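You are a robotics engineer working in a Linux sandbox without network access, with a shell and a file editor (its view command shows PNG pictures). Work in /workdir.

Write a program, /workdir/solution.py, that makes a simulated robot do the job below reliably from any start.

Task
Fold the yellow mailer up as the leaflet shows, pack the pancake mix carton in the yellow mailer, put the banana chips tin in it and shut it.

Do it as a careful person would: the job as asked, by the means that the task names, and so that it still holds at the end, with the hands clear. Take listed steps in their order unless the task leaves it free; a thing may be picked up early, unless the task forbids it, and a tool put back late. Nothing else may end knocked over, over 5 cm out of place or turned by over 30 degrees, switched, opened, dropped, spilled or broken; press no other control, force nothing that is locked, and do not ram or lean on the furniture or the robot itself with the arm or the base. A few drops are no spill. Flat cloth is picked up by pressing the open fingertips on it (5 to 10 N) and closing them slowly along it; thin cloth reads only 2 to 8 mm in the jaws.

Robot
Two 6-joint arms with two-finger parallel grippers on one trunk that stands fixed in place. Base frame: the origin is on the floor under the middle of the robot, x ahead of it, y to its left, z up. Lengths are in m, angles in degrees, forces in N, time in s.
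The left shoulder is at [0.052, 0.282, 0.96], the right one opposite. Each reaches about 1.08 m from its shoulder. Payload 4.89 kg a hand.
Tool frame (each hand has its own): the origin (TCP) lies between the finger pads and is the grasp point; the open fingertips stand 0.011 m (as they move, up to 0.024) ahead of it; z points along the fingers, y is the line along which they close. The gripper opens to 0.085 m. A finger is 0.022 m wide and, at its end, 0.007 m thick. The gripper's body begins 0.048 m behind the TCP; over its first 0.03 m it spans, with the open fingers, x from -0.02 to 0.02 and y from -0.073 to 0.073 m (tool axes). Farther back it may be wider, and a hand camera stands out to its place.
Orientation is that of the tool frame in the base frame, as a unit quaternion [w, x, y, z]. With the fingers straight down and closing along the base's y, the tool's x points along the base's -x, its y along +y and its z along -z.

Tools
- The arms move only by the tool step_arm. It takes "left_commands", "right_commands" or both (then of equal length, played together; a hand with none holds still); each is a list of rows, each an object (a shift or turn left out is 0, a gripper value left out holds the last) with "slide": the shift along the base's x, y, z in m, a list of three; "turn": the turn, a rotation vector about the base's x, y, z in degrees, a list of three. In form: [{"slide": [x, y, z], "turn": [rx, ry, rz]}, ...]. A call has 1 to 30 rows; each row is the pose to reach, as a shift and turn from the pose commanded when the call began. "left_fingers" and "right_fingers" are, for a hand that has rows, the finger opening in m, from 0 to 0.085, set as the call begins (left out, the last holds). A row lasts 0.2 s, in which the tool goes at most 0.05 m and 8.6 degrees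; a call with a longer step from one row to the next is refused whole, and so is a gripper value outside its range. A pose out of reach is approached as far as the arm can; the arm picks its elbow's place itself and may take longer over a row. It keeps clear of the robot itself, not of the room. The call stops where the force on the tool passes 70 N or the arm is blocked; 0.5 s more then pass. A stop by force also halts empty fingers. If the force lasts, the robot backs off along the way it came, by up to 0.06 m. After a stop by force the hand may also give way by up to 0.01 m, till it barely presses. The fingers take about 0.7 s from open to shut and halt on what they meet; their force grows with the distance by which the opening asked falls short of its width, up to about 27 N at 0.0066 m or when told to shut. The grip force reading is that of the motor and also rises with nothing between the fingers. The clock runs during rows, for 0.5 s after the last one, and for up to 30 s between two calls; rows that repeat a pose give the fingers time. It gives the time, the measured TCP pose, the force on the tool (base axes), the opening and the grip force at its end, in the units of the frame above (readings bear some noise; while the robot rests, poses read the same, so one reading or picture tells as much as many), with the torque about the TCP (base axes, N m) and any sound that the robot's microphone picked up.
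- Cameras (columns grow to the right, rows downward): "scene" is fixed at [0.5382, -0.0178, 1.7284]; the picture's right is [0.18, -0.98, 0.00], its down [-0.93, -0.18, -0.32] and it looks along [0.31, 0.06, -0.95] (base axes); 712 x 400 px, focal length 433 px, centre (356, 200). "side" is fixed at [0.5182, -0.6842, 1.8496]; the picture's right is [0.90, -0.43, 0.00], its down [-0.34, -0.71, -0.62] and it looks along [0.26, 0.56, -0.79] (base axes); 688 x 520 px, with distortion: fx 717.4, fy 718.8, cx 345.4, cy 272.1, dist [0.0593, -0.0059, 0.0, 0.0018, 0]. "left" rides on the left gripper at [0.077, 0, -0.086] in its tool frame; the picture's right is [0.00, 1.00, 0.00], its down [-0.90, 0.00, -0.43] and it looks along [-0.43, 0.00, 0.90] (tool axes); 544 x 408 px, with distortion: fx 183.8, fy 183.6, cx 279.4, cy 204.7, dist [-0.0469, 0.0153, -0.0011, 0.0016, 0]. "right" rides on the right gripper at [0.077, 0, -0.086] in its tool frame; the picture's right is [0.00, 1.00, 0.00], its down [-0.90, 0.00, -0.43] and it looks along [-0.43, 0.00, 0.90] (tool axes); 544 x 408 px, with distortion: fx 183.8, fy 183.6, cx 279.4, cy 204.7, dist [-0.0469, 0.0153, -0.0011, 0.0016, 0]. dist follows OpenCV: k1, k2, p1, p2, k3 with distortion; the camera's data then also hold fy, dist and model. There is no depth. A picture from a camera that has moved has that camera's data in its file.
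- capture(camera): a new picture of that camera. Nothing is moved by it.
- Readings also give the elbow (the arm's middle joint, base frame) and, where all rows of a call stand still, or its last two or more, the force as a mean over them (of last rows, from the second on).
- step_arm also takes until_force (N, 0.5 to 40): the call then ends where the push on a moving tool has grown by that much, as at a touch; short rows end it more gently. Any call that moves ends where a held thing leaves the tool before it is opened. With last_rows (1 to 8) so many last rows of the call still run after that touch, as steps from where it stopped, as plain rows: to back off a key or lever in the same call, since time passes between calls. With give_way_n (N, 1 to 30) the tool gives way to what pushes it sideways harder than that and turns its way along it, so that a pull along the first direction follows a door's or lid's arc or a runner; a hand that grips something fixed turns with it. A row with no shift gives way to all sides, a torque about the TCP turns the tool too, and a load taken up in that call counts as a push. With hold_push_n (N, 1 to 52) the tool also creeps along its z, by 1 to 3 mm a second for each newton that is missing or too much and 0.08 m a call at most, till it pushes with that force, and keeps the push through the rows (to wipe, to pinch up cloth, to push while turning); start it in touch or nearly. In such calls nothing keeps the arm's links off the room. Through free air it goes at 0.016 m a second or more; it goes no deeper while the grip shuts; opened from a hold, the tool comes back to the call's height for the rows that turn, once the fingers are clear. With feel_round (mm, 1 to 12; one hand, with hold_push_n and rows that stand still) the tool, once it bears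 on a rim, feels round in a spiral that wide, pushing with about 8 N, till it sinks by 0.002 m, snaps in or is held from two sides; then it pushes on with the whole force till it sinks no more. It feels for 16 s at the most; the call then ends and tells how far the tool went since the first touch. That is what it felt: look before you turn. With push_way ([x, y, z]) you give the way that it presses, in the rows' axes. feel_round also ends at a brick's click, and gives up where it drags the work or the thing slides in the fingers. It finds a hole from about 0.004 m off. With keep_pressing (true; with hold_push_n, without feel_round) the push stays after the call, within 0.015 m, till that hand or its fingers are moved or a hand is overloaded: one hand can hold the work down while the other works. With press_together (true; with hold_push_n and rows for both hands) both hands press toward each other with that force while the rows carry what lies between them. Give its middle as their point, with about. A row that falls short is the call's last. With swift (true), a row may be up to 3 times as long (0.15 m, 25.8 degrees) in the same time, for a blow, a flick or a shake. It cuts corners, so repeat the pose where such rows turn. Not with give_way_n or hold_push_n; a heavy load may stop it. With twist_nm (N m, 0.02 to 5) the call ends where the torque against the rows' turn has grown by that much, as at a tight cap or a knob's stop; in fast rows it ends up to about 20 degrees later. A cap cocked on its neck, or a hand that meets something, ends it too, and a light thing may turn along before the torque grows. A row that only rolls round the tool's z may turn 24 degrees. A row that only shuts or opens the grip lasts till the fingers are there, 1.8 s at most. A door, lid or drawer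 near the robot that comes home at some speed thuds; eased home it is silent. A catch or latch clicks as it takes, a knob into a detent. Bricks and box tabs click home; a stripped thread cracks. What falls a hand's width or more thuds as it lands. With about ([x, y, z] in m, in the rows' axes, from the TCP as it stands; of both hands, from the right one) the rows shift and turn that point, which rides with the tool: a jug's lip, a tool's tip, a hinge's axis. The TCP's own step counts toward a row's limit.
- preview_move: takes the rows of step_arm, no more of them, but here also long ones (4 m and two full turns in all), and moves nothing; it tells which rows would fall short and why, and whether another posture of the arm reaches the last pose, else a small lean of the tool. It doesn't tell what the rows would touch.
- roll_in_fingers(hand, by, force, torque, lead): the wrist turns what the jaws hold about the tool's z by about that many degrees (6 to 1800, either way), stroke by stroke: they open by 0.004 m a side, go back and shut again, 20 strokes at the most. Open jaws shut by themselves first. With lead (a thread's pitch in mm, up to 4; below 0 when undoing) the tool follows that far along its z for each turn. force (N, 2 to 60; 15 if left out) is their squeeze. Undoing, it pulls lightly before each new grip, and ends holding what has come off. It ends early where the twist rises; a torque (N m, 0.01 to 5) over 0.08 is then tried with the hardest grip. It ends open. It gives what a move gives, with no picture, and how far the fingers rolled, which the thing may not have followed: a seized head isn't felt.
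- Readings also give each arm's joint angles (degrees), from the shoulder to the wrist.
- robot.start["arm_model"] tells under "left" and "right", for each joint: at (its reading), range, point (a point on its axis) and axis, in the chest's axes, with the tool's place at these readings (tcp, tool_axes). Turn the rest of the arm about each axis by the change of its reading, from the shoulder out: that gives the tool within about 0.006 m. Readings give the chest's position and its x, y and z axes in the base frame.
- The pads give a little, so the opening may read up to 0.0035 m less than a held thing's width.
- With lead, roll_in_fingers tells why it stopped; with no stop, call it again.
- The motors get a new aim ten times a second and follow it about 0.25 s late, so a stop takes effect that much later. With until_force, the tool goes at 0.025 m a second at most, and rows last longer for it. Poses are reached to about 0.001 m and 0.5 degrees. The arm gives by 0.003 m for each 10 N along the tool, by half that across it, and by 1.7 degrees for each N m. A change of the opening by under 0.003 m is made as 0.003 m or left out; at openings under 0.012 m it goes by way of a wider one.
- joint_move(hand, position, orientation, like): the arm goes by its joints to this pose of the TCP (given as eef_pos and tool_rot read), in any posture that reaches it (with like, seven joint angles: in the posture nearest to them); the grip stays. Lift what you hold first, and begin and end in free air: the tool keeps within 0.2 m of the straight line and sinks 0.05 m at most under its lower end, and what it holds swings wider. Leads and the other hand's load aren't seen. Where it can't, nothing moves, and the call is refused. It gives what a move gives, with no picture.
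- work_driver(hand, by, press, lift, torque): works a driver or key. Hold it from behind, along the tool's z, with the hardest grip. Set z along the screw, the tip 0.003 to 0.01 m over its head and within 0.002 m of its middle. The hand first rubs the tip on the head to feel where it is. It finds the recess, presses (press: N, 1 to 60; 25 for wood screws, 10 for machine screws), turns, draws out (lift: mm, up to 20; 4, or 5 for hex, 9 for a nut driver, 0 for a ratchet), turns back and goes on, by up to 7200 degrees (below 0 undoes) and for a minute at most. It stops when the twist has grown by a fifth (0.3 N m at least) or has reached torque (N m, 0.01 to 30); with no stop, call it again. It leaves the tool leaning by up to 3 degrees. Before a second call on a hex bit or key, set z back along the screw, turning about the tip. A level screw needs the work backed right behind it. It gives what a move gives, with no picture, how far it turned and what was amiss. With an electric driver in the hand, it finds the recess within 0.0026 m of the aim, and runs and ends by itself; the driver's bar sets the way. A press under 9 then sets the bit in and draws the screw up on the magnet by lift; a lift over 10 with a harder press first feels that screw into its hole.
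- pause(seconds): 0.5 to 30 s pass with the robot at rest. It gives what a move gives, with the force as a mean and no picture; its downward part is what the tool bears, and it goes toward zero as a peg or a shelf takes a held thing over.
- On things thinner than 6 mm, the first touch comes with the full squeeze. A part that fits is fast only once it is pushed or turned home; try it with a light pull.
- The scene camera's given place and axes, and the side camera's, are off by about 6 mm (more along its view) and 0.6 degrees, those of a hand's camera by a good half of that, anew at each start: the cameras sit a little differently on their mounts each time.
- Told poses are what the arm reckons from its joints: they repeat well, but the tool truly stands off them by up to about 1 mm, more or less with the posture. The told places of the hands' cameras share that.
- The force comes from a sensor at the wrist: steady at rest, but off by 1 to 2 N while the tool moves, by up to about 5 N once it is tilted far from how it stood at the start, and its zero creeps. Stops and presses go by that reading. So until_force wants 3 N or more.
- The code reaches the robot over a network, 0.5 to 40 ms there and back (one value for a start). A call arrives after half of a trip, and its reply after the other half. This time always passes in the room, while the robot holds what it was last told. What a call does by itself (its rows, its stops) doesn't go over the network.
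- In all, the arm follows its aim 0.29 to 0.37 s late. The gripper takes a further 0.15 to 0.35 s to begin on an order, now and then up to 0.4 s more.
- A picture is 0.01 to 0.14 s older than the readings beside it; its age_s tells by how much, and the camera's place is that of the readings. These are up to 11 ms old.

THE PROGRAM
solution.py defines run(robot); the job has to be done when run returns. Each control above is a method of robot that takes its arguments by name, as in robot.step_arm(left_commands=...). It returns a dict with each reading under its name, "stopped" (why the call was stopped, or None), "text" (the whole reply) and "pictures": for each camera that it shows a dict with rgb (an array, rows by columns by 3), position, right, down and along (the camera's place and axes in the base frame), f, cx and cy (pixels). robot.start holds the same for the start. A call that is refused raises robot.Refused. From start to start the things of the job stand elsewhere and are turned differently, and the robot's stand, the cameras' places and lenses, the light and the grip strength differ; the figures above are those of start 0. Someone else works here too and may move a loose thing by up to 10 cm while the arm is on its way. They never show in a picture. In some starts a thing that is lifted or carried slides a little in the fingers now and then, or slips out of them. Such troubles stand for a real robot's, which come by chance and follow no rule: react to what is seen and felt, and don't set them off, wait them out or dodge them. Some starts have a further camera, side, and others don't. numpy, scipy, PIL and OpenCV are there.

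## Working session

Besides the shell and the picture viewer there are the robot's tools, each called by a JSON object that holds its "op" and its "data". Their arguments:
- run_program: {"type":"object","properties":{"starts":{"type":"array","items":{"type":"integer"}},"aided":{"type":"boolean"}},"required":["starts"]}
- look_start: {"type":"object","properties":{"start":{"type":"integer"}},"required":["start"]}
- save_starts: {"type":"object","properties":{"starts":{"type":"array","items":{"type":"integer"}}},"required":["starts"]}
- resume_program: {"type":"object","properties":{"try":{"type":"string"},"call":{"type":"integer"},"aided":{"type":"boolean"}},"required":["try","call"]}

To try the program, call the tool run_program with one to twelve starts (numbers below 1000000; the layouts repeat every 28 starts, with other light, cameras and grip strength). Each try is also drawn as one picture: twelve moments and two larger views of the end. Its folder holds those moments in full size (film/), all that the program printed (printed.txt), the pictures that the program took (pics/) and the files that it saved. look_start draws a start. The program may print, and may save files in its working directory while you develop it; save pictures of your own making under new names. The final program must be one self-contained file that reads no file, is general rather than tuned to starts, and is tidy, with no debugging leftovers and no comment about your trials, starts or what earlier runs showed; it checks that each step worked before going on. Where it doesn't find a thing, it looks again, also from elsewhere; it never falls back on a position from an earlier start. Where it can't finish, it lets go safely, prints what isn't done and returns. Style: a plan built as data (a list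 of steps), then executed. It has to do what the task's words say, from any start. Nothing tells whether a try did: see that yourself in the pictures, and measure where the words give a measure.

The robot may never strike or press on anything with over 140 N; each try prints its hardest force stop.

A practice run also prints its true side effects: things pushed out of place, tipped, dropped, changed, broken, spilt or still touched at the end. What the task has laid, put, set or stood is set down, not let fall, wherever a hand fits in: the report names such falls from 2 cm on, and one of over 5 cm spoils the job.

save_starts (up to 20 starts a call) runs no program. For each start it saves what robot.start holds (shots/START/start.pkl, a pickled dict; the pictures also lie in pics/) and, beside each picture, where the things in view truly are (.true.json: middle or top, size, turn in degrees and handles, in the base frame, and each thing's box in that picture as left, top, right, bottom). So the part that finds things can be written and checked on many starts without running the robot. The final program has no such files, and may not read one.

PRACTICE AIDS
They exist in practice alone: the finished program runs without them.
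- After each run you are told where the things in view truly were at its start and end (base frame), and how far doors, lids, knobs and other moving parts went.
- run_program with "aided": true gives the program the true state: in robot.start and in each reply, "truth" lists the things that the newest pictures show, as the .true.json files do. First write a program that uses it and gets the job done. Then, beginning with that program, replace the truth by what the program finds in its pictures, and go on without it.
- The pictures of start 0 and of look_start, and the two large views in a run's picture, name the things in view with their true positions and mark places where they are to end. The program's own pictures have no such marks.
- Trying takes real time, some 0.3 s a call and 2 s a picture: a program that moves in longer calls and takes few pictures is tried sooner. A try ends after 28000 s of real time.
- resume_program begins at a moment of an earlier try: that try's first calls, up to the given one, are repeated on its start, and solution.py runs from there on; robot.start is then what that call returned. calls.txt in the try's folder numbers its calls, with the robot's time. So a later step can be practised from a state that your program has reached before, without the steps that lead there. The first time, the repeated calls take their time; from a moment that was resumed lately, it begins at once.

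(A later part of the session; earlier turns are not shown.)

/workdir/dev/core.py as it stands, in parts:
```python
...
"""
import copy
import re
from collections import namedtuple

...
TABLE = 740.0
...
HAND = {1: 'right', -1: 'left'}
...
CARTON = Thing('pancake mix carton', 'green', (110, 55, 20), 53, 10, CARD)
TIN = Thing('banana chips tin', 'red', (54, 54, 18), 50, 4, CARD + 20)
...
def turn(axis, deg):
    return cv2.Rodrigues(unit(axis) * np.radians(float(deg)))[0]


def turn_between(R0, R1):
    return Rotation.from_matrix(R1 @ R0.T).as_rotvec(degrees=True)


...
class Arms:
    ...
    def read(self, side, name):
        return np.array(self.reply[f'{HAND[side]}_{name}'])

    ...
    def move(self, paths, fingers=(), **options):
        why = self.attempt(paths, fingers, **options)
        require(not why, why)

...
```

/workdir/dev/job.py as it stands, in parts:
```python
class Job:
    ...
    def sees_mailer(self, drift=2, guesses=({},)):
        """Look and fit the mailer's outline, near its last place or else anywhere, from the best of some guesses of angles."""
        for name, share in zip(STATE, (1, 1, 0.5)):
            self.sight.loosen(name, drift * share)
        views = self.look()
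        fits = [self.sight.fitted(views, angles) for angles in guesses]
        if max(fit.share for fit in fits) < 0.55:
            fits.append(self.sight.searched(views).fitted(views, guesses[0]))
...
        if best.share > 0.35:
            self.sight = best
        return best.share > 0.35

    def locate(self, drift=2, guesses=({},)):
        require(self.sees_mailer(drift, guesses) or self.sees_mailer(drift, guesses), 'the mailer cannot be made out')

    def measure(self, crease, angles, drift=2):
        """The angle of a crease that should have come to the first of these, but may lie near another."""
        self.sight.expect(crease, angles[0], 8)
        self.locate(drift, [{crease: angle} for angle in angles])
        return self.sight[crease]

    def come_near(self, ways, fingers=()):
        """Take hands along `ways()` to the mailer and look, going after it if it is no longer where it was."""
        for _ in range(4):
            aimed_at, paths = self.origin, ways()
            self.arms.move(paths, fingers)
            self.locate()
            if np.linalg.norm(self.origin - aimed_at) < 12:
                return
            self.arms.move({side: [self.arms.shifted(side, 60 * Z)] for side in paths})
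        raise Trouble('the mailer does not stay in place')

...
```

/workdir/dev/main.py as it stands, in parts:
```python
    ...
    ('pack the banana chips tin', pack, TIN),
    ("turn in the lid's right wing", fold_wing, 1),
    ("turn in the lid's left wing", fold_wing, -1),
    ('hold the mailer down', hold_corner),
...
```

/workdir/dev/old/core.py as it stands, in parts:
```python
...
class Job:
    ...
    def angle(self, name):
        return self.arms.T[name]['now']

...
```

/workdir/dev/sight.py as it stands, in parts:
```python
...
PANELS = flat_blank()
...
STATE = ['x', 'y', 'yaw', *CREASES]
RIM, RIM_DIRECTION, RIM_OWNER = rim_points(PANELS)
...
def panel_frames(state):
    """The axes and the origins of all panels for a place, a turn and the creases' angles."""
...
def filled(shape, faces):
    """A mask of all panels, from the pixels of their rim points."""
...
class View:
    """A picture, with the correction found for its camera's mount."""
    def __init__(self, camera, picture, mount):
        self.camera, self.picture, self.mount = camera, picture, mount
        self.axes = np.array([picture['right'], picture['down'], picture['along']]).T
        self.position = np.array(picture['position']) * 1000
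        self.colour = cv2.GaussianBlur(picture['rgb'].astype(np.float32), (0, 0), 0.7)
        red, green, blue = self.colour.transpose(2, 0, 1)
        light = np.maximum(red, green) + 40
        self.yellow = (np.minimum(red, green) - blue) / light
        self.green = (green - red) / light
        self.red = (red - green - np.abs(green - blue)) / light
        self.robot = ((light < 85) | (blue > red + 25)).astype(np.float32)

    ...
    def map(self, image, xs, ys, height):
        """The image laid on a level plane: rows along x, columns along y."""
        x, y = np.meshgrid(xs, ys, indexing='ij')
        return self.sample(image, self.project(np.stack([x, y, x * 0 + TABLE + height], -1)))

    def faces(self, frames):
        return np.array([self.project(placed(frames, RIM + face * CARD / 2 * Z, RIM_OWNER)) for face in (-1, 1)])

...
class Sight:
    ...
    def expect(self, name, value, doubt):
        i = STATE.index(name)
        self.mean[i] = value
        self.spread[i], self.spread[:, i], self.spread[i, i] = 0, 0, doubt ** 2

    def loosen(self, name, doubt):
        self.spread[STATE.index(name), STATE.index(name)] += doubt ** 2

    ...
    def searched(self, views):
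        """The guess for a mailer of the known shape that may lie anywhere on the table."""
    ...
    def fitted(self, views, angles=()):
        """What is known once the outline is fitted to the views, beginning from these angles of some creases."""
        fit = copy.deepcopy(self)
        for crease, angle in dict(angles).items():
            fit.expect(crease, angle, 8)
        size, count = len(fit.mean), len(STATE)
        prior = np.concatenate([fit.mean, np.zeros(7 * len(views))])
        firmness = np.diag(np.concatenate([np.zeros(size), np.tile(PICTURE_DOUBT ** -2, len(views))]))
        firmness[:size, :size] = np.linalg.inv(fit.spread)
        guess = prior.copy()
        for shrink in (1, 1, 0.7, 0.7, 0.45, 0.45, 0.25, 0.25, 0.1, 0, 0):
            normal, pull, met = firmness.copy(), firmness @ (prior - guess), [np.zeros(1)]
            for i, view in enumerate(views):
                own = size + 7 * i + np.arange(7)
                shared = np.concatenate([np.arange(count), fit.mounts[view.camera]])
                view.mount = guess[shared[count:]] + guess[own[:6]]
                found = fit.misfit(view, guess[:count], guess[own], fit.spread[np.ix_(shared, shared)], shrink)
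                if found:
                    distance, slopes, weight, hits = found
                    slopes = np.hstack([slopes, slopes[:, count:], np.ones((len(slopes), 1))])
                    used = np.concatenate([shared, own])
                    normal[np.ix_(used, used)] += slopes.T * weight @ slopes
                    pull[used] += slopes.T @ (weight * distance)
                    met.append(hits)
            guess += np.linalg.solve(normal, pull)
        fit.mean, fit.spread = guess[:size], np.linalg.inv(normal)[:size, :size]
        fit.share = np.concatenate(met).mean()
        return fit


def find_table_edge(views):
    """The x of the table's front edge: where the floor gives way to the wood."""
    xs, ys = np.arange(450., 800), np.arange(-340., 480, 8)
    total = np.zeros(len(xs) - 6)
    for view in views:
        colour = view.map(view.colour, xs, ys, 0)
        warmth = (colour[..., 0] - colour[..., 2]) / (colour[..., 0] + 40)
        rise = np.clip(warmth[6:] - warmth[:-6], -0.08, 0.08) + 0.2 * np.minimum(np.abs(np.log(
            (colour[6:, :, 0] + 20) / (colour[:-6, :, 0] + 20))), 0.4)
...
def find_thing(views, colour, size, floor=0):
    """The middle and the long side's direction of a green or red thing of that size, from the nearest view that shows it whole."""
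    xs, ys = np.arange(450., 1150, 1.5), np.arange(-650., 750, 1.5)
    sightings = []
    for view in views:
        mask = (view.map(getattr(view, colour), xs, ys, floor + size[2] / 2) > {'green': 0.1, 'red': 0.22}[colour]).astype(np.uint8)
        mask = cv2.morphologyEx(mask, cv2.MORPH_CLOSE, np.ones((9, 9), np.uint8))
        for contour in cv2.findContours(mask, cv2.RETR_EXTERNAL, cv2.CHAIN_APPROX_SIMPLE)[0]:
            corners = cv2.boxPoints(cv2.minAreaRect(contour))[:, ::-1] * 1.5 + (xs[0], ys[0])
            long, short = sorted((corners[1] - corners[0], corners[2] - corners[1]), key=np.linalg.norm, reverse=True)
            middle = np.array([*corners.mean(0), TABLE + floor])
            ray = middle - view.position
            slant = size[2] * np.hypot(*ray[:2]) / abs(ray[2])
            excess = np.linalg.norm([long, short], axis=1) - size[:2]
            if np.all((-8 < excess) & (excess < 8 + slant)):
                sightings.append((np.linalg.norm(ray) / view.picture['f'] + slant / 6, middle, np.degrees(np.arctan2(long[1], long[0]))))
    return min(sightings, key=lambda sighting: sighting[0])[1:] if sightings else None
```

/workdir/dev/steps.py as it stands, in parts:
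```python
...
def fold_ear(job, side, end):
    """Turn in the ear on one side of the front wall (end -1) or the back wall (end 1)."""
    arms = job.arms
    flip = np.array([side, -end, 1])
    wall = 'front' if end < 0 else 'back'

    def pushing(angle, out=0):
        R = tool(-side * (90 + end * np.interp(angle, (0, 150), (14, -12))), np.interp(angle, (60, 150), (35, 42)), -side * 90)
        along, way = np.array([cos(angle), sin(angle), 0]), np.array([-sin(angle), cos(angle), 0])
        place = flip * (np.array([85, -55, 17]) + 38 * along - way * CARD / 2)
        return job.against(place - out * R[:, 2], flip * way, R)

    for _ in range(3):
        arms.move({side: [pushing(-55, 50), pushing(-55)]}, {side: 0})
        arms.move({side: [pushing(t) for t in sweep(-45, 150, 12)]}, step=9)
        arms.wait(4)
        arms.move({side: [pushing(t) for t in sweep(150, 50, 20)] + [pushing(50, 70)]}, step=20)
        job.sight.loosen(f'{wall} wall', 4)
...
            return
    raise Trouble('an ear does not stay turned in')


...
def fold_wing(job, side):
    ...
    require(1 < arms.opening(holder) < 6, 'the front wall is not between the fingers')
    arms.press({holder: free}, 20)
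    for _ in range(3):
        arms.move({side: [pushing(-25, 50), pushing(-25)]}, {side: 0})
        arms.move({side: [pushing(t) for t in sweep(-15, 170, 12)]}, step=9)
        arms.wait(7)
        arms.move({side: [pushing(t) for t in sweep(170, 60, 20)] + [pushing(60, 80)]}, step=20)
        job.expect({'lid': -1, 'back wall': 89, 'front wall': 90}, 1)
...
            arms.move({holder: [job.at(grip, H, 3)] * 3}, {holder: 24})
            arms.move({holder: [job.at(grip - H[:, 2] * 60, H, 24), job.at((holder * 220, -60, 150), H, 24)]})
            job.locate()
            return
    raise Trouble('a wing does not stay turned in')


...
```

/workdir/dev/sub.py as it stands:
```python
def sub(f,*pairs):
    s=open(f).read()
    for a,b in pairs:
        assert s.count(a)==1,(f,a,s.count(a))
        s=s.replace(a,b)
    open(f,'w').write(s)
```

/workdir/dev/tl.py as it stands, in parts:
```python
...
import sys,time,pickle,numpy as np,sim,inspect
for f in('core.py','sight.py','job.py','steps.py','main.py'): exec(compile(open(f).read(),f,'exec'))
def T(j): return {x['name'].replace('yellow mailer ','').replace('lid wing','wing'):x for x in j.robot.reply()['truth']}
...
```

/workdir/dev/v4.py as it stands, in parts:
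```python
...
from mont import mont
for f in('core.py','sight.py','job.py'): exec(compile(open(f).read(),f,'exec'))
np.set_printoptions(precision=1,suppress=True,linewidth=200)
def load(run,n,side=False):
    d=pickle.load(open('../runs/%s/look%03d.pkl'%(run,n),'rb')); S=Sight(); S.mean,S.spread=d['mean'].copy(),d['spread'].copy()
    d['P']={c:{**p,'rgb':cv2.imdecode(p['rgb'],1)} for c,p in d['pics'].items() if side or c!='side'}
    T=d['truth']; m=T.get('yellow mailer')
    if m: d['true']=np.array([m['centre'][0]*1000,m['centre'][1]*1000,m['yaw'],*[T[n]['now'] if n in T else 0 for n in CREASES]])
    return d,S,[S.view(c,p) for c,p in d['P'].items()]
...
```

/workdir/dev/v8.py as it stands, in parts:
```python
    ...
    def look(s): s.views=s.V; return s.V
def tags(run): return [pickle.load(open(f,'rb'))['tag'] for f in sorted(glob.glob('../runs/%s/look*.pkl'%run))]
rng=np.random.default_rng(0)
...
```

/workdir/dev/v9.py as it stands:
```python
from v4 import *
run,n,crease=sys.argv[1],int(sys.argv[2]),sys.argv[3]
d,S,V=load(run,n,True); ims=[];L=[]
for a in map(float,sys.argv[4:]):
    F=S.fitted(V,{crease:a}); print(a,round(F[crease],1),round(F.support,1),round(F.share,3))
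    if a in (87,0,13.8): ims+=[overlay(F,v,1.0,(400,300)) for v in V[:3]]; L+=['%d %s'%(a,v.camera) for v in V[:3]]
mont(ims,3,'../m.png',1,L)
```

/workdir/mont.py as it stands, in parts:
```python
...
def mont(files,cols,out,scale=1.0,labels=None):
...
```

```bash
cd /workdir/runs; sed -n '/===== 17/,/===== 18/p' 020_start0/log.txt | cut -c1-210; echo; sed -n '/===== 16/,/===== 17/p' 020_start2/log.txt | cut -c1-210; grep -n "fold_ear" 020_start0/log.txt | grep LOOK | cut -c1-120; grep -n -B3 -A3 "STOPPED" 020_start15/log.txt | head -9 | cut -c1-220
```

```text
===== 17 pack (Thing(name='banana  time 367.2 edge 652.0 lane 20.0
  FIND red 0 (array([ 862.5, -314. ,  740. ]), 90) true [ 862. -313.  749.] -83.0 0
  pack:2 |  | -1,1 1 L1,0,0 R0,0,1 w60.5,80.0 
  FIND red 0 (array([ 864.8, -314. ,  740. ]), 135) true [ 862. -313.  749.] -83.0 0
  pack:2 |  | -1,1 1 L0,1,0 R1,0,2 w60.5,80.0 
  pack:2 |  | -1,1 1 L0,1,0 R1,-1,3 w60.5,80.5 STOPPED stopped in row 1 (right hand): the force on the tool changed by as much as was asked; the commanded pose now lies on the row's line, as far along as the to
  pack:2 |  | -1,1 1 L0,0,0 R2,0,4 w60.5,80.5 
  pack:2 |  | -1,1 1 L0,1,0 R1,-1,0 w60.5,80.0 
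LOOK 43 pack:5 err [ 1.1 -1.2 -0.4] rwt+6 fit 0.86 0.5s
  FIND red 22.9 (array([ 873. , -258.5,  762.9]), 0) true [ 881. -253.  749.] -82.0 0
  FIND red 0 (array([ 883.2, -251.9,  740. ]), 162) true [ 881. -253.  749.] -82.0 0
  pack:2 |  | -1,1 0 L1,1,0 R0,0,1 w60.5,80.0 
  FIND red 0 (array([ 883.9, -253.6,  740. ]), 135) true [ 881. -253.  749.] -82.0 0
  pack:2 |  | -1,1 0 L0,1,0 R1,-1,1 w60.5,80.0 
  pack:2 |  | -1,1 0 L0,1,0 R0,-1,1 w60.5,80.0 
  pack:2 |  | -1,1 0 L0,1,0 R0,-1,1 w60.5,52.7 
  pack:2 |  | -1,1 0 L0,1,0 R0,0,0 w60.5,52.7 
  pack:3 |  | -1,1 0 L1,1,0 R1,0,1 w60.5,52.7 
LOOK 46 pack:3 err [ 0.8 -1.2 -0.3] rwt+6 riw-6 fit 0.75 0.5s
  pack:3 |  | -1,1 0 L0,0,0 R0,0,1 w60.5,52.7 
  pack:3 |  | -1,1 0 L1,0,0 R0,-1,1 w60.5,52.7 
  pack:3 |  | -1,1 0 L1,0,0 R0,-1,1 w60.5,64.0 
  pack:3 |  | -1,1 0 L1,0,0 R0,0,0 w60.5,64.0 
LOOK 47 pack:3 err [ 1.4 -1.6 -0.4] rwt+6 riw-6 fit 0.69 0.5s
  FIND red 22.9 (array([715.5,  37. , 762.9]), 90) true [712.  38. 772.] -82.0 0
  pack:3 |  | -1,2 0 L1,0,0 R0,-1,1 w60.5,64.0 
===== 18 fold_wing (1,) time 399.6 edge 652.0 lane 20.0

===== 16 pack (Thing(name='pancake time 307.7 edge 601.0 lane 20.0
  FIND green 0 (array([771.9, 336.1, 740. ]), 70) true [771. 337. 750.] 70.0 0
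  pack:2 |  | -1,0 0 L-1,-1,0 R-1,0,0 w80.0,30.4 
  FIND green 0 (array([769.7, 331.5, 740. ]), 70) true [771. 337. 750.] 70.0 0
  pack:2 |  | -1,0 0 L-1,0,0 R0,0,0 w80.0,30.4 
  pack:2 |  | -1,0 0 L-1,0,1 R0,0,1 w80.0,30.4 
  pack:2 |  | -1,0 0 L-1,0,1 R0,0,0 w54.7,30.4 
  pack:2 |  | -1,0 0 L0,0,-1 R-1,0,0 w53.1,30.4 STOPPED stopped in row 4 (left hand): the held thing left the tool; the commanded pose is now the measured one
  pack:2 |  | -1,0 0 L0,0,0 R0,0,0 w80.0,30.4 
  pack:2 |  | -1,0 0 L0,-1,0 R-1,0,0 w80.0,30.4 
LOOK 37 pack:5 err [ 1.1  0.3 -0.4] rwt+7 riw-6 fit 0.73 0.5s
  FIND green 2.9 (array([770.4, 333.2, 742.9]), 70) true [771. 337. 750.] 70.0 0
  FIND green 0 (array([770.3, 332.1, 740. ]), 70) true [771. 337. 750.] 70.0 0
  pack:2 |  | -1,0 0 L-1,0,1 R-1,0,1 w80.0,30.4 
  FIND green 0 (array([769.8, 331.4, 740. ]), 70) true [771. 337. 750.] 70.0 0
  pack:2 |  | -1,0 0 L-1,0,0 R-1,0,1 w80.0,30.4 
  pack:2 |  | -1,0 0 L-1,0,0 R-1,0,0 w80.0,30.4 
  pack:2 |  | -1,0 0 L-1,0,0 R-1,1,0 w54.7,30.4 
  pack:2 |  | -1,0 0 L-1,-1,-1 R-1,-1,0 w54.7,30.4 
  pack:3 |  | -1,0 0 L-1,0,-1 R-1,0,0 w54.7,30.4 
LOOK 40 pack:3 err [ 1.1 -0.  -0.7] rwt+7 riw-6 fit 0.75 0.5s
  pack:3 |  | -1,0 1 L0,-1,-1 R0,0,0 w54.7,30.4 
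  pack:3 |  | -1,4 -0 L-1,-1,0 R-1,0,0 w54.7,30.4 
  pack:3 |  | -1,5 -0 L0,-1,0 R0,0,1 w60.5,30.4 
  pack:3 |  | -1,4 -0 L-1,0,0 R0,0,0 w60.5,30.4 
LOOK 41 pack:3 err [ 1.3 -0.  -0. ] rwt+7 riw-6 fit 0.83 0.4s
  FIND green 2.9 (array([669.8,  39.2, 742.9]), 90) true [668.  45. 753.] 89.0 0
  pack:3 |  | -1,0 0 L0,0,0 R0,0,0 w60.5,30.4 
===== 17 pack (Thing(name='banana  time 342.6 edge 601.0 lane 20.0
83:LOOK 22 fold_ear:18 err [ 0.6  0.2 -0.2]  fit 0.92 0.8s
89:LOOK 23 fold_ear:18 err [ 0.7  0.2 -0.3]  fit 0.94 1.0s
139:LOOK 29 fold_ear:18 err [ 0.3 -0.4 -0.3] rwt+6 riw-7 lfe-122 fit 0.87 0.9s
144:LOOK 30 fold_ear:18 err [-0.1 -0.7 -0.2] rwt+6 riw-7 fit 0.84 0.9s
150:LOOK 31 fold_ear:18 err [ 1.5 -0.  -0.2] rwt+6 riw-7 fit 0.83 0.8s
46-  fold_back_wall:23 | lbe=-26 rbe=-26 bw=130 lid=3 | 0,0 -1 L-2,0,-3 R5,-2,23 w0.0,71.6 
47-  fold_back_wall:24 | bw=91 | 0,0 -1 L-2,0,-2 R5,-1,23 w0.0,71.6 
48-LOOK 14 fold_back_wall:26 err [ 1.5 -0.9 -0.4]  fit 0.94 1.7s
49:  fold_back_wall:28 |  | -1,1 0 L-2,0,-2 R3,2,-2 w0.0,70.1 STOPPED stopped in row 3 (right hand): the held thing left the tool; the commanded pose is now the measured one
50-  fold_back_wall:28 |  | -1,1 0 L-2,0,-2 R3,2,-3 w0.0,70.1 
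51-===== 3 fold_front_wall () time 82.5 edge 652.0 lane 20.0
52-  fold_front_wall:12 |  | -1,1 0 L-2,0,-2 R4,1,-3 w0.0,70.1 
--
153-  roll_side_wall:22 | liw=14 lwt=99 | -2,2 0 L-3,0,0 R1,-1,6 w58.8,9.6 
```

```bash
cd /workdir/dev; cat > v10.py <<'E'
"""Margins of the two-guess checks."""
from v4 import *
def tags(run): return [pickle.load(open(f,'rb'))['tag'] for f in sorted(glob.glob('../runs/%s/look*.pkl'%run))]
C=[(f'{h} {w} ear',87,-32) for h in('right','left') for w in('front','back')]+[('right wing',95,0),('left wing',95,0)]
def extra(F,V,crease):
    """share of yellow on the part of the panel that no other panel covers"""
    fr=panel_frames(F.mean[:len(STATE)]); k=list(PANELS).index(crease); tot=np.zeros(2)
    for v in V:
        v.mount=F.mean[F.mounts[v.camera]]; faces=v.faces(fr); o=faces.copy(); o[:,RIM_OWNER==k]=np.nan
        only=(filled(v.yellow.shape,faces)-cv2.dilate(filled(v.yellow.shape,o),np.ones((3,3)))>.5)&(v.robot<.5)
        w=1/np.sqrt(max(only.sum(),1)); tot+=w*np.array([(v.yellow[only]>.3).sum(),only.sum()])
    return tot[0]/max(tot[1],1e-6),tot[1]
for run in sys.argv[1:]:
    N=len(tags(run)); tr=[load(run,n)[0]['true'] for n in range(1,N+1)]; out=run[4:]
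    for crease,exp,least in C:
        i=STATE.index(crease); ns=[n for n in range(2,N+1) if abs(tr[n-1][i]-exp)<9]
        if not ns: continue
        d,S,V=load(run,ns[0],True)
        for k,w in zip(STATE,(1,1,.5)): S.loosen(k,w)
        f0,f1=[S.fitted(V,{crease:a}) for a in (exp,least)]
        out+=' | %+.3f %.2f/%d'%(f1.share-f0.share,*extra(f1,V,crease))
    print(out,flush=True)
E
(python3 v10.py 020_start0 020_start2 020_start3 019_start25 > a.txt &  python3 v10.py 020_start5 020_start15 020_start26 > b.txt; wait); cat a.txt b.txt; python3 v9.py 020_start0 29 'left front ear' 87 -32; sed -i 's/if a in (87,0,13.8): //' v9.py;  python3 v9.py 020_start0 29 'left front ear' 87 -32 2>&1 | tail -1
```

```text
start0 | -0.027 0.38/10 | -0.088 0.15/64 | +0.015 0.18/41 | -0.030 0.02/45 | +0.002 0.53/34 | -0.088 0.05/77
start2 | -0.043 0.16/30 | -0.088 0.00/47 | -0.047 0.13/52 | -0.008 0.01/69 | -0.062 0.00/76 | -0.069 0.11/99
start3 | -0.083 0.23/71 | -0.059 0.00/48 | -0.043 0.16/52 | -0.059 0.01/71 | -0.074 0.00/82 | -0.094 0.04/97
start25 | -0.058 0.04/64 | -0.089 0.00/62 | -0.013 0.15/43 | -0.020 0.00/48 | -0.028 0.21/49 | -0.019 0.01/54
start5 | -0.049 0.06/59 | -0.048 0.00/41 | -0.031 0.16/43 | +0.000 0.00/61 | -0.040 0.00/77 | -0.021 0.00/63
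start15 | -0.030 0.44/8 | -0.085 0.01/84 | -0.005 0.25/31 | -0.051 0.00/47 | -0.042 0.22/48 | -0.083 0.08/88
start26 | -0.122 0.11/66 | -0.073 0.00/41 | -0.035 0.22/47 | -0.017 0.03/68 | -0.079 0.18/76 | -0.014 0.12/39
AttributeError: 'Sight' object has no attribute 'support'Traceback (most recent call last):
  File "/workdir/dev/v9.py", line 5, in <module>
    F=S.fitted(V,{crease:a}); print(a,round(F[crease],1),round(F.support,1),round(F.share,3))
                                                               ^^^^^^^^^
AttributeError: 'Sight' object has no attribute 'support'
```

```bash
cd /workdir/dev; cat > v10.py <<'E'
"""Margins of the area check."""
from v4 import *
def tags(run): return [pickle.load(open(f,'rb'))['tag'] for f in sorted(glob.glob('../runs/%s/look*.pkl'%run))]
C=[(f'{h} {w} ear',87,-37 if w=='front' else -26) for h in('right','left') for w in('front','back')]+[('right wing',95,0),('left wing',95,0)]
def extra(F,V,crease,angle):
    st=F.mean[:len(STATE)].copy(); now=panel_frames(st); st[STATE.index(crease)]=angle; other=panel_frames(st); seen=[]
    for v in V:
        sh=v.yellow.shape
        seen.append(v.yellow[(filled(sh,v.faces(other))>cv2.dilate(filled(sh,v.faces(now)),np.ones((3,3))))&(v.robot<.5)]>.35)
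    a=np.concatenate(seen); return a.mean() if len(a) else -1,len(a)
for run in sys.argv[1:]:
    N=len(tags(run)); tr=[load(run,n)[0]['true'] for n in range(1,N+1)]; out=run[4:]
    for crease,exp,least in C:
        i=STATE.index(crease); ns=[n for n in range(2,N+1) if abs(tr[n-1][i]-exp)<9]
        if not ns: continue
        out+=' |'
        for n in ns[0],ns[0]-1:
            d,S,V=load(run,n,False)
            for k,w in zip(STATE,(1,1,.5)): S.loosen(k,w)
            out+=' %.2f/%d'%extra(S.fitted(V,{crease:exp}),V,crease,least)
    print(out,flush=True)
E
(python3 v10.py 020_start0 020_start2 020_start3 019_start25 > a.txt &  python3 v10.py 020_start5 020_start15 020_start26 018_start8 > b.txt; wait); cat a.txt b.txt
```

```text
start0 | 0.04/2171 0.99/1677 | 0.00/1437 0.68/577 | 0.01/722 0.81/910 | 0.00/1518 0.00/1482 | 0.00/1615 0.79/453 | 0.00/1684 0.77/707
start2 | 0.07/1839 0.94/1553 | 0.00/1488 0.61/586 | 0.13/650 0.88/946 | 0.00/1530 0.00/1487 | 0.00/1455 0.47/684 | 0.00/1512 0.70/752
start3 | 0.18/994 0.99/1708 | 0.00/1554 0.70/540 | 0.17/655 0.07/959 | 0.00/1579 0.00/1510 | 0.00/1622 0.58/639 | 0.00/1684 0.39/1350
start25 | 0.08/2080 0.97/1595 | 0.00/1354 0.63/448 | 0.19/415 0.16/797 | 0.00/1532 0.00/1453 | 0.00/1367 0.48/241 | 0.00/1362 0.73/484
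start5 | 0.00/1965 0.98/1588 | 0.00/1473 0.56/653 | 0.05/531 0.47/862 | 0.00/1443 0.00/1339 | 0.00/1606 0.66/525 | 0.00/1489 0.66/601
start15 | 0.03/2103 0.98/1597 | 0.00/3279 0.00/1444 | 0.21/515 0.58/785 | 0.00/1501 0.00/1452 | 0.00/1434 0.54/408 | 0.00/1508 0.50/920
start26 | 0.06/1982 0.98/1624 | 0.00/1369 0.70/514 | 0.00/677 0.90/861 | 0.00/1478 0.00/1404 | 0.00/1509 0.81/408 | 0.00/1537 0.84/624
start8 | 0.04/2199 0.98/1749 | 0.00/1543 0.46/582 | 0.00/578 0.00/888 | 0.00/1503 0.00/1531 | 0.00/1521 0.23/889 | 0.00/1582 0.00/1564
```

```bash
cd /workdir/dev; python3 - <<'E'
import pickle,numpy as np,glob
for d in sorted(glob.glob('../runs/020_start*')+glob.glob('../runs/019_start*')):
    R=pickle.load(open(d+'/replies.pkl','rb')); last={}
    for i,(w,o) in enumerate(R):
        t=o.get('truth'); t=t['things'] if isinstance(t,dict) else t or []
        for x in t:
            if x['name'] in('banana chips tin','pancake mix carton','yellow mailer'):
                c=np.array(x['centre'])*1000; p=last.get(x['name']); last[x['name']]=c
                if p is not None and np.linalg.norm(c-p)>8 and abs(c[2]-p[2])<5 and c[2]<760 and not (x['name']=='yellow mailer' and w.split(':')[0] in('square_up','bring_over_edge','slide_back','fold_front_wall')):
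                    print(d[-11:],i,w,o['time_s'],x['name'],p,c)
                    if 'start0' in d:
                        for w2,o2 in R[i-3:i+2]: print('    ',w2,o2['time_s'],np.round(np.array(o2['right_eef_pos'])*1000))
E
```

```text
019_start15 64 ? 191.5 yellow mailer [676.  17. 741.] [674.  28. 741.]
/019_start5 93 ? 229.0 yellow mailer [652. 134. 741.] [652. 144. 741.]
/020_start0 150 pack:2 371.3 banana chips tin [ 862. -313.  749.] [ 880. -256.  749.]
     pack:3 363.9 [ 658. -162.  913.]
     pack:3 367.2 [ 658. -162.  913.]
     pack:2 369.9 [ 863. -314.  830.]
     pack:2 371.3 [ 865. -314.  800.]
     pack:2 373.8 [ 866. -314.  770.]
```

```bash
cd /workdir/dev; python3 - <<'E'
from sub import sub
sub('sight.py',
('''        fit.share = np.concatenate(met).mean()
        return fit
''','''        fit.share = np.concatenate(met).mean()
        return fit

    def shows_card(self, views, crease, angle):
        """Whether the views show card where a panel would stand out from the rest, were its crease at that angle."""
        state, seen = self.mean[:len(STATE)], [np.zeros(50)]
        known, other = panel_frames(state), panel_frames(np.where(np.array(STATE) == crease, angle, state))
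        for view in views:
            rest, whole = (filled(view.yellow.shape, view.faces(frames)) for frames in (known, other))
            seen.append(view.yellow[(whole > cv2.dilate(rest, None)) & (view.robot < 0.5)] > 0.35)
        return np.concatenate(seen).mean() > 0.45
'''),
('''            middle = np.array([*corners.mean(0), TABLE + floor])
            ray = middle - view.position
            slant = size[2] * np.hypot(*ray[:2]) / abs(ray[2])
            excess = np.linalg.norm([long, short], axis=1) - size[:2]
            if np.all((-8 < excess) & (excess < 8 + slant)):
                sightings.append((np.linalg.norm(ray) / view.picture['f'] + slant / 6, middle, np.degrees(np.arctan2(long[1], long[0]))))
''','''            yaw, middle = np.degrees(np.arctan2(long[1], long[0])), np.array([*corners.mean(0), TABLE + floor])
            ray = turn(Z, -yaw) @ (middle + Z * size[2] / 2 - view.position)
            rays = ray + size / 2 * np.array(list(itertools.product((-1, 1), repeat=3)))
            cast = rays * ray[2] / rays[:, 2:] - ray
            low, high = cast.min(0), cast.max(0)
            excess = np.linalg.norm([long, short], axis=1) - (high - low)[:2]
            if ray[2] < -40 and np.all(excess < 8) and np.all(excess + (high - low - size)[:2] > -8):
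                doubt = np.linalg.norm(ray) / view.picture['f'] + np.abs(excess).sum() / 4
                sightings.append((doubt, middle - turn(Z, yaw) @ (low + high) / 2, yaw))
'''))
sub('core.py',("import copy\n","import copy\nimport itertools\n"))
sub('job.py',
('''        if max(fit.share for fit in fits) < 0.55:
            fits.append(self.sight.searched(views).fitted(views, guesses[0]))
        best = max(fits, key=lambda fit: fit.share + 0.01 * (fit is fits[0]))
''','''        best = max(fits, key=lambda fit: fit.share + 0.02 * (fit is fits[0]))
        if best.share < 0.72:
            elsewhere = self.sight.searched(views).fitted(views, guesses[0])
            best = elsewhere if elsewhere.share > best.share + 0.08 else best
'''),
('''    def come_near(self, ways, fingers=()):
        """Take hands along `ways()` to the mailer and look, going after it if it is no longer where it was."""
        for _ in range(4):
            aimed_at, paths = self.origin, ways()
            self.arms.move(paths, fingers)
            self.locate()
            if np.linalg.norm(self.origin - aimed_at) < 12:
                return
''','''    def has_turned(self, crease, angle):
        """Whether a small panel, which should have come to that angle, is gone from where it stood."""
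        before = self.sight[crease]
        self.sight.expect(crease, angle, 4)
        self.locate(1.5)
        stayed = self.sight.shows_card(self.views, crease, before)
        if stayed:
            self.sight.expect(crease, before, 8)
        return not stayed

    def mailer_stays(self):
        """Look again; tells whether the mailer is still where it was."""
        origin, axes = self.origin, self.axes
        self.locate()
        return np.linalg.norm(self.origin - origin) + 2 * np.linalg.norm(turn_between(axes, self.axes)) < 18

    def come_near(self, ways, fingers=()):
        """Take hands along `ways()` to the mailer, going after it if it is no longer where it was."""
        for _ in range(4):
            paths = ways()
            self.arms.move(paths, fingers)
            if self.mailer_stays():
                return
'''))
sub('steps.py',
("""        if job.measure(f'{HAND[side]} {wall} ear', (87, -32), drift=1) > 65:""","""        if job.has_turned(f'{HAND[side]} {wall} ear', 87):"""),
("""        if job.measure(f'{HAND[side]} wing', (95, 0)) > 82:""","""        if job.has_turned(f'{HAND[side]} wing', 95):"""))
E
cat > v11.py <<'E'
"""find_thing's errors on logged looks; displaced priors."""
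from v4 import *
class J(Job):
    def __init__(s,run,n): s.d,s.sight,s.V=load(run,n)
    def look(s): s.views=s.V; return s.V
def tags(run): return [pickle.load(open(f,'rb'))['tag'] for f in sorted(glob.glob('../runs/%s/look*.pkl'%run))]
for run in sys.argv[1:]:
    for n,t in enumerate(tags(run),1):
        if t.startswith('pack') or n<3:
            j=J(run,n); j.look(); out=''
            for th in CARTON,TIN:
                tr=j.d['truth'].get(th.name)
                if not tr or th.name not in j.d['fresh']: continue
                c=np.array(tr['centre'])*1000; o=[find_thing([v],th.colour,np.array(th.size),c[2]-740-th.size[2]/2) for v in j.V]
                out+=' | %s z%d '%(th.colour,c[2]-740)+' '.join('-' if x is None else '%d,%d'%tuple((x[0][:2]-c[:2]).round()) for x in o)
            print(run[4:],n,t,out)
E
python3 v11.py 020_start0 020_start15 020_start26
```

```text
start0 1 survey:3  | green z10 -2,4 -2,4 2,-1 | red z9 -6,3 1,-2 3,-5
start0 2 survey:4  | green z10 -2,4 -2,4 2,-2 | red z9 -6,3 1,-3 2,-5
start0 37 pack:2  | green z10 0,1 - - | red z9 0,-1 - -
start0 38 pack:2  | green z10 2,1 -1,-1 - | red z9 0,-1 - -
start0 39 pack:3  | green z105 - - - | red z9 0,-1 - -
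start0 40 pack:3  | green z13 - 1,-2 4,7 | red z9 0,-1 - -
start0 41 pack:2  | green z13 1,0 - 3,7 | red z9 0,-1 - -
start0 42 pack:2  | green z13 1,0 - - | red z9 0,-2 - 0,-1
start0 43 pack:5  | green z13 1,0 - - | red z9 1,-1 - 1,0
start0 44 pack:2  | green z13 1,0 - - | red z9 1,-1 - 1,0
start0 45 pack:2  | green z13 1,0 - - | red z9 1,-1 - 1,-1
start0 46 pack:3  | green z13 1,0 - - | red z104 - - 1,-1
start0 47 pack:3  | green z13 - - - | red z32 - 2,-5 1,-1
start15 1 survey:3  | green z10 1,23 - - | red z9 8,24 5,-16 -
start15 2 survey:4  | green z10 1,22 - - | red z9 9,25 4,-17 -
start15 34 pack:2  | green z10 1,-2 - - | red z9 1,-1 1,-5 -
start15 35 pack:2  | green z10 - -1,-2 - | red z9 0,-1 - -
start15 36 pack:3  | green z105 -113,-12 0,-2 - | red z9 0,-1 - -
start15 37 pack:3  | green z13 -178,-39 0,-2 4,6 | red z9 0,-2 - -
start15 38 pack:2  | green z13 1,-1 - 4,6 | red z9 0,-2 - -
start15 39 pack:2  | green z13 1,-1 - - | red z9 -3,-2 - 0,-1
start15 40 pack:3  | green z13 1,-1 - 2,14 | red z104 - - 0,-1
start15 41 pack:3  | green z13 -123,-193 - - | red z32 - 1,-7 1,-1
start26 1 survey:3  | green z10 1,12 - - | red z9 3,9 - -1,-2
start26 2 survey:4  | green z10 1,12 - - | red z9 2,9 - -2,-3
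start26 34 pack:2  | green z10 1,0 - -25,23 | red z9 1,-1 - -
start26 35 pack:2  | green z10 1,0 1,-1 -26,23 | red z9 1,-1 - -
start26 36 pack:3  | green z105 -195,-492 - - | red z9 1,-1 - -
start26 37 pack:3  | green z13 -183,114 2,-1 5,6 | red z9 3,-2 - -
start26 38 pack:2  | green z13 2,1 - 4,6 | red z9 2,-1 - -
start26 39 pack:2  | green z13 2,1 - - | red z9 1,-2 - 1,-1
start26 40 pack:3  | green z13 2,1 - 3,14 | red z104 - - 1,-1
start26 41 pack:3  | green z13 48,-238 - - | red z32 - 2,-3 3,-1
```

```bash
cd /workdir/dev; cat > v12.py <<'E'
from v4 import *
ims=[];L=[]
for run,n,cam in(('020_start0',39,'left'),('020_start26',36,'left'),('020_start15',37,'scene')):
    d,S,V=load(run,n); v=[v for v in V if v.camera==cam][0]; im=v.picture['rgb'][:,:,::-1].copy(); ims.append(cv2.resize(im,(400,300))); L.append(run)
    im[v.green>.1]=(255,0,255); ims.append(cv2.resize(im,(400,300))); L.append('')
mont(ims[::2]+ims[1::2],3,'../m.png',1,L[::2]+L[1::2])
import json
out=[]
for s in range(40):
    st=pickle.load(open('../shots/%d/start.pkl'%s,'rb'))
    for cam,p in st['pictures'].items():
        f=glob.glob('../shots/%d/pics/*%s.true.json'%(s,cam)); t=json.load(open(f[0])); t=t['things'] if isinstance(t,dict) else t
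        c=[x for x in t if x['name']=='pancake mix carton']
        v=View(cam,p,np.zeros(6)); r,g,b=v.colour.transpose(2,0,1); q=(g-b)/(np.maximum(r,g)+40); m=np.zeros(r.shape,bool)
        if c:
            l,tp,rr,bt=map(int,c[0]['box']); m[max(tp,0):bt,max(l,0):rr]=1
        a=q[m&(v.green>.1)]; o=q[~m&(v.green>.1)&(g>120)]
        out.append((np.percentile(a,10) if len(a)>50 else np.nan,np.percentile(o,75) if len(o)>300 and cam in('scene','side') else np.nan))
out=np.array(out); np.set_printoptions(precision=2); print('carton p10 of g-b',np.nanpercentile(out[:,0],[0,5,50,100]),'caps p75',np.nanpercentile(out[:,1],[0,50,95,100]))
E
python3 v12.py
```

```text
Traceback (most recent call last):
  File "/workdir/dev/v12.py", line 16, in <module>
    l,tp,rr,bt=map(int,c[0]['box']); m[max(tp,0):bt,max(l,0):rr]=1
                       ~~~~^^^^^^^
KeyError: 'box'
```

View /workdir/m.png

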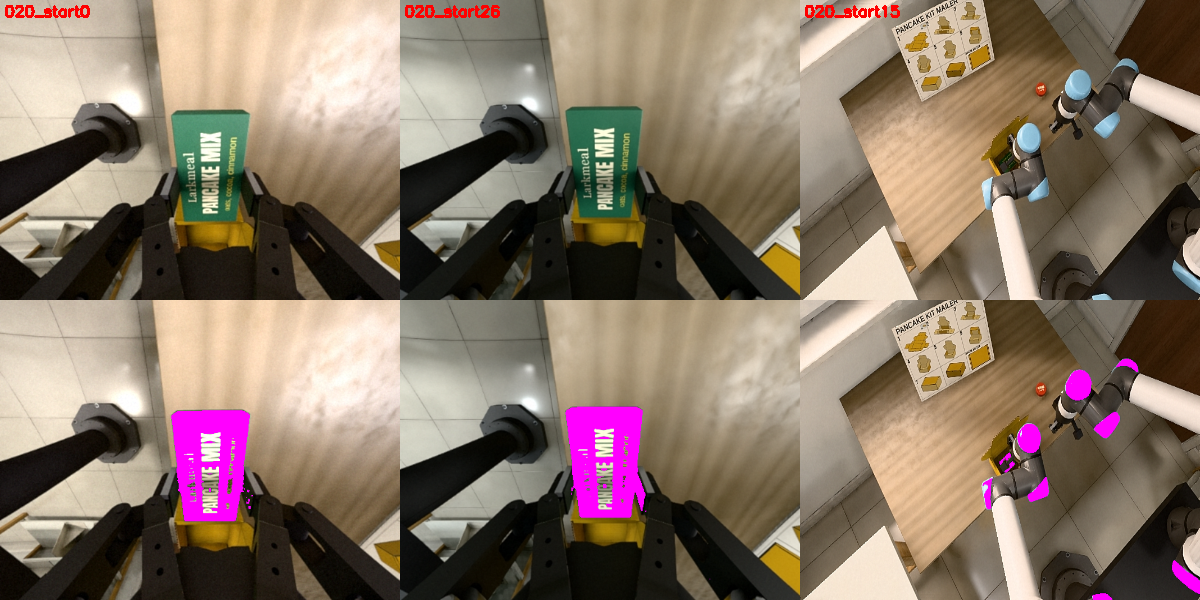

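```bash
cd /workdir/dev; python3 - <<'E'
from sub import sub
sub('sight.py',("self.green = (green - red) / light","self.green = (green - red) / light * (green > blue)"))
E
cat > v12.py <<'E'
from v4 import *
import json
src=open('sight.py').read()
for thr in ('0.1','0.16','0.22'):
    exec(compile(src.replace("'green': 0.1,","'green': %s,"%thr),'s','exec'))
    tot=np.zeros(4,int); bad=[]
    for s in range(40):
        st=pickle.load(open('../shots/%d/start.pkl'%s,'rb')); T={}
        for f in glob.glob('../shots/%d/pics/*.true.json'%s):
            t=json.load(open(f)); T.update({x['name']:x for x in (t['things'] if isinstance(t,dict) else t)})
        if CARTON.name not in T: continue
        c=np.array(T[CARTON.name]['centre'])*1000; got=0
        for cam,p in st['pictures'].items():
            if cam=='side': continue
            f=find_thing([View(cam,p,np.zeros(6))],'green',np.array(CARTON.size))
            if f: e=np.linalg.norm(f[0][:2]-c[:2]); tot[0 if e<35 else 1]+=1; got+=e<35
        if not got: bad.append(s)
    out=''
    for run,n in(('020_start0',39),('020_start26',36),('020_start15',36),('020_start15',37),('020_start26',37),('020_start15',35),('019_start25',38),('019_start25',37)):
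        d,S,V=load(run,n); c=np.array(d['truth'][CARTON.name]['centre'])*1000
        out+=' | '+' '.join('-' if x is None else '%d,%d'%tuple((x[0][:2]-c[:2]).round()) for x in [find_thing([v],'green',np.array(CARTON.size),c[2]-750) for v in V])
    print(thr,tot[:2],'unseen',bad,out)
E
python3 v12.py
```

```text
0.1 [92  2] unseen []  | - - - | - - - | - 0,-2 - | - 0,-2 4,6 | - 2,-1 5,6 | - -1,-2 - | - - - | - -1,0 -
0.16 [75  0] unseen [11, 18]  | - 1,-1 - | - - - | - 0,-3 - | - 0,-2 4,6 | - 2,-1 5,6 | - -1,-2 - | - - - | - -4,-1 -
0.22 [53  0] unseen [3, 5, 10, 11, 12, 15, 18, 30, 34]  | - 0,-1 - | - 4,-1 - | - 0,-2 - | - -1,-1 5,5 | - 2,-1 5,6 | - - - | - -1,1 - | - - -
```

```bash
cd /workdir/dev; python3 - <<'E'
from sub import sub
sub('sight.py',("np.all(excess < 8)","np.all(excess < (8, 18))"))
E
sed -i "s/for thr in .*/for thr in ('0.1','0.12'):/" v12.py; python3 v12.py
```

```text
0.1 [92  2] unseen []  | - 5,-1 - | - 3,-1 - | - 0,-2 - | - 0,-2 4,6 | - 2,-1 5,6 | - -1,-2 - | - 4,0 - | - -1,0 -
0.12 [86  0] unseen []  | - 5,-1 - | - 6,-1 - | - 0,-2 - | - -1,-2 4,6 | - 2,-1 5,7 | - -1,-2 - | - 4,0 - | - -1,0 -
```

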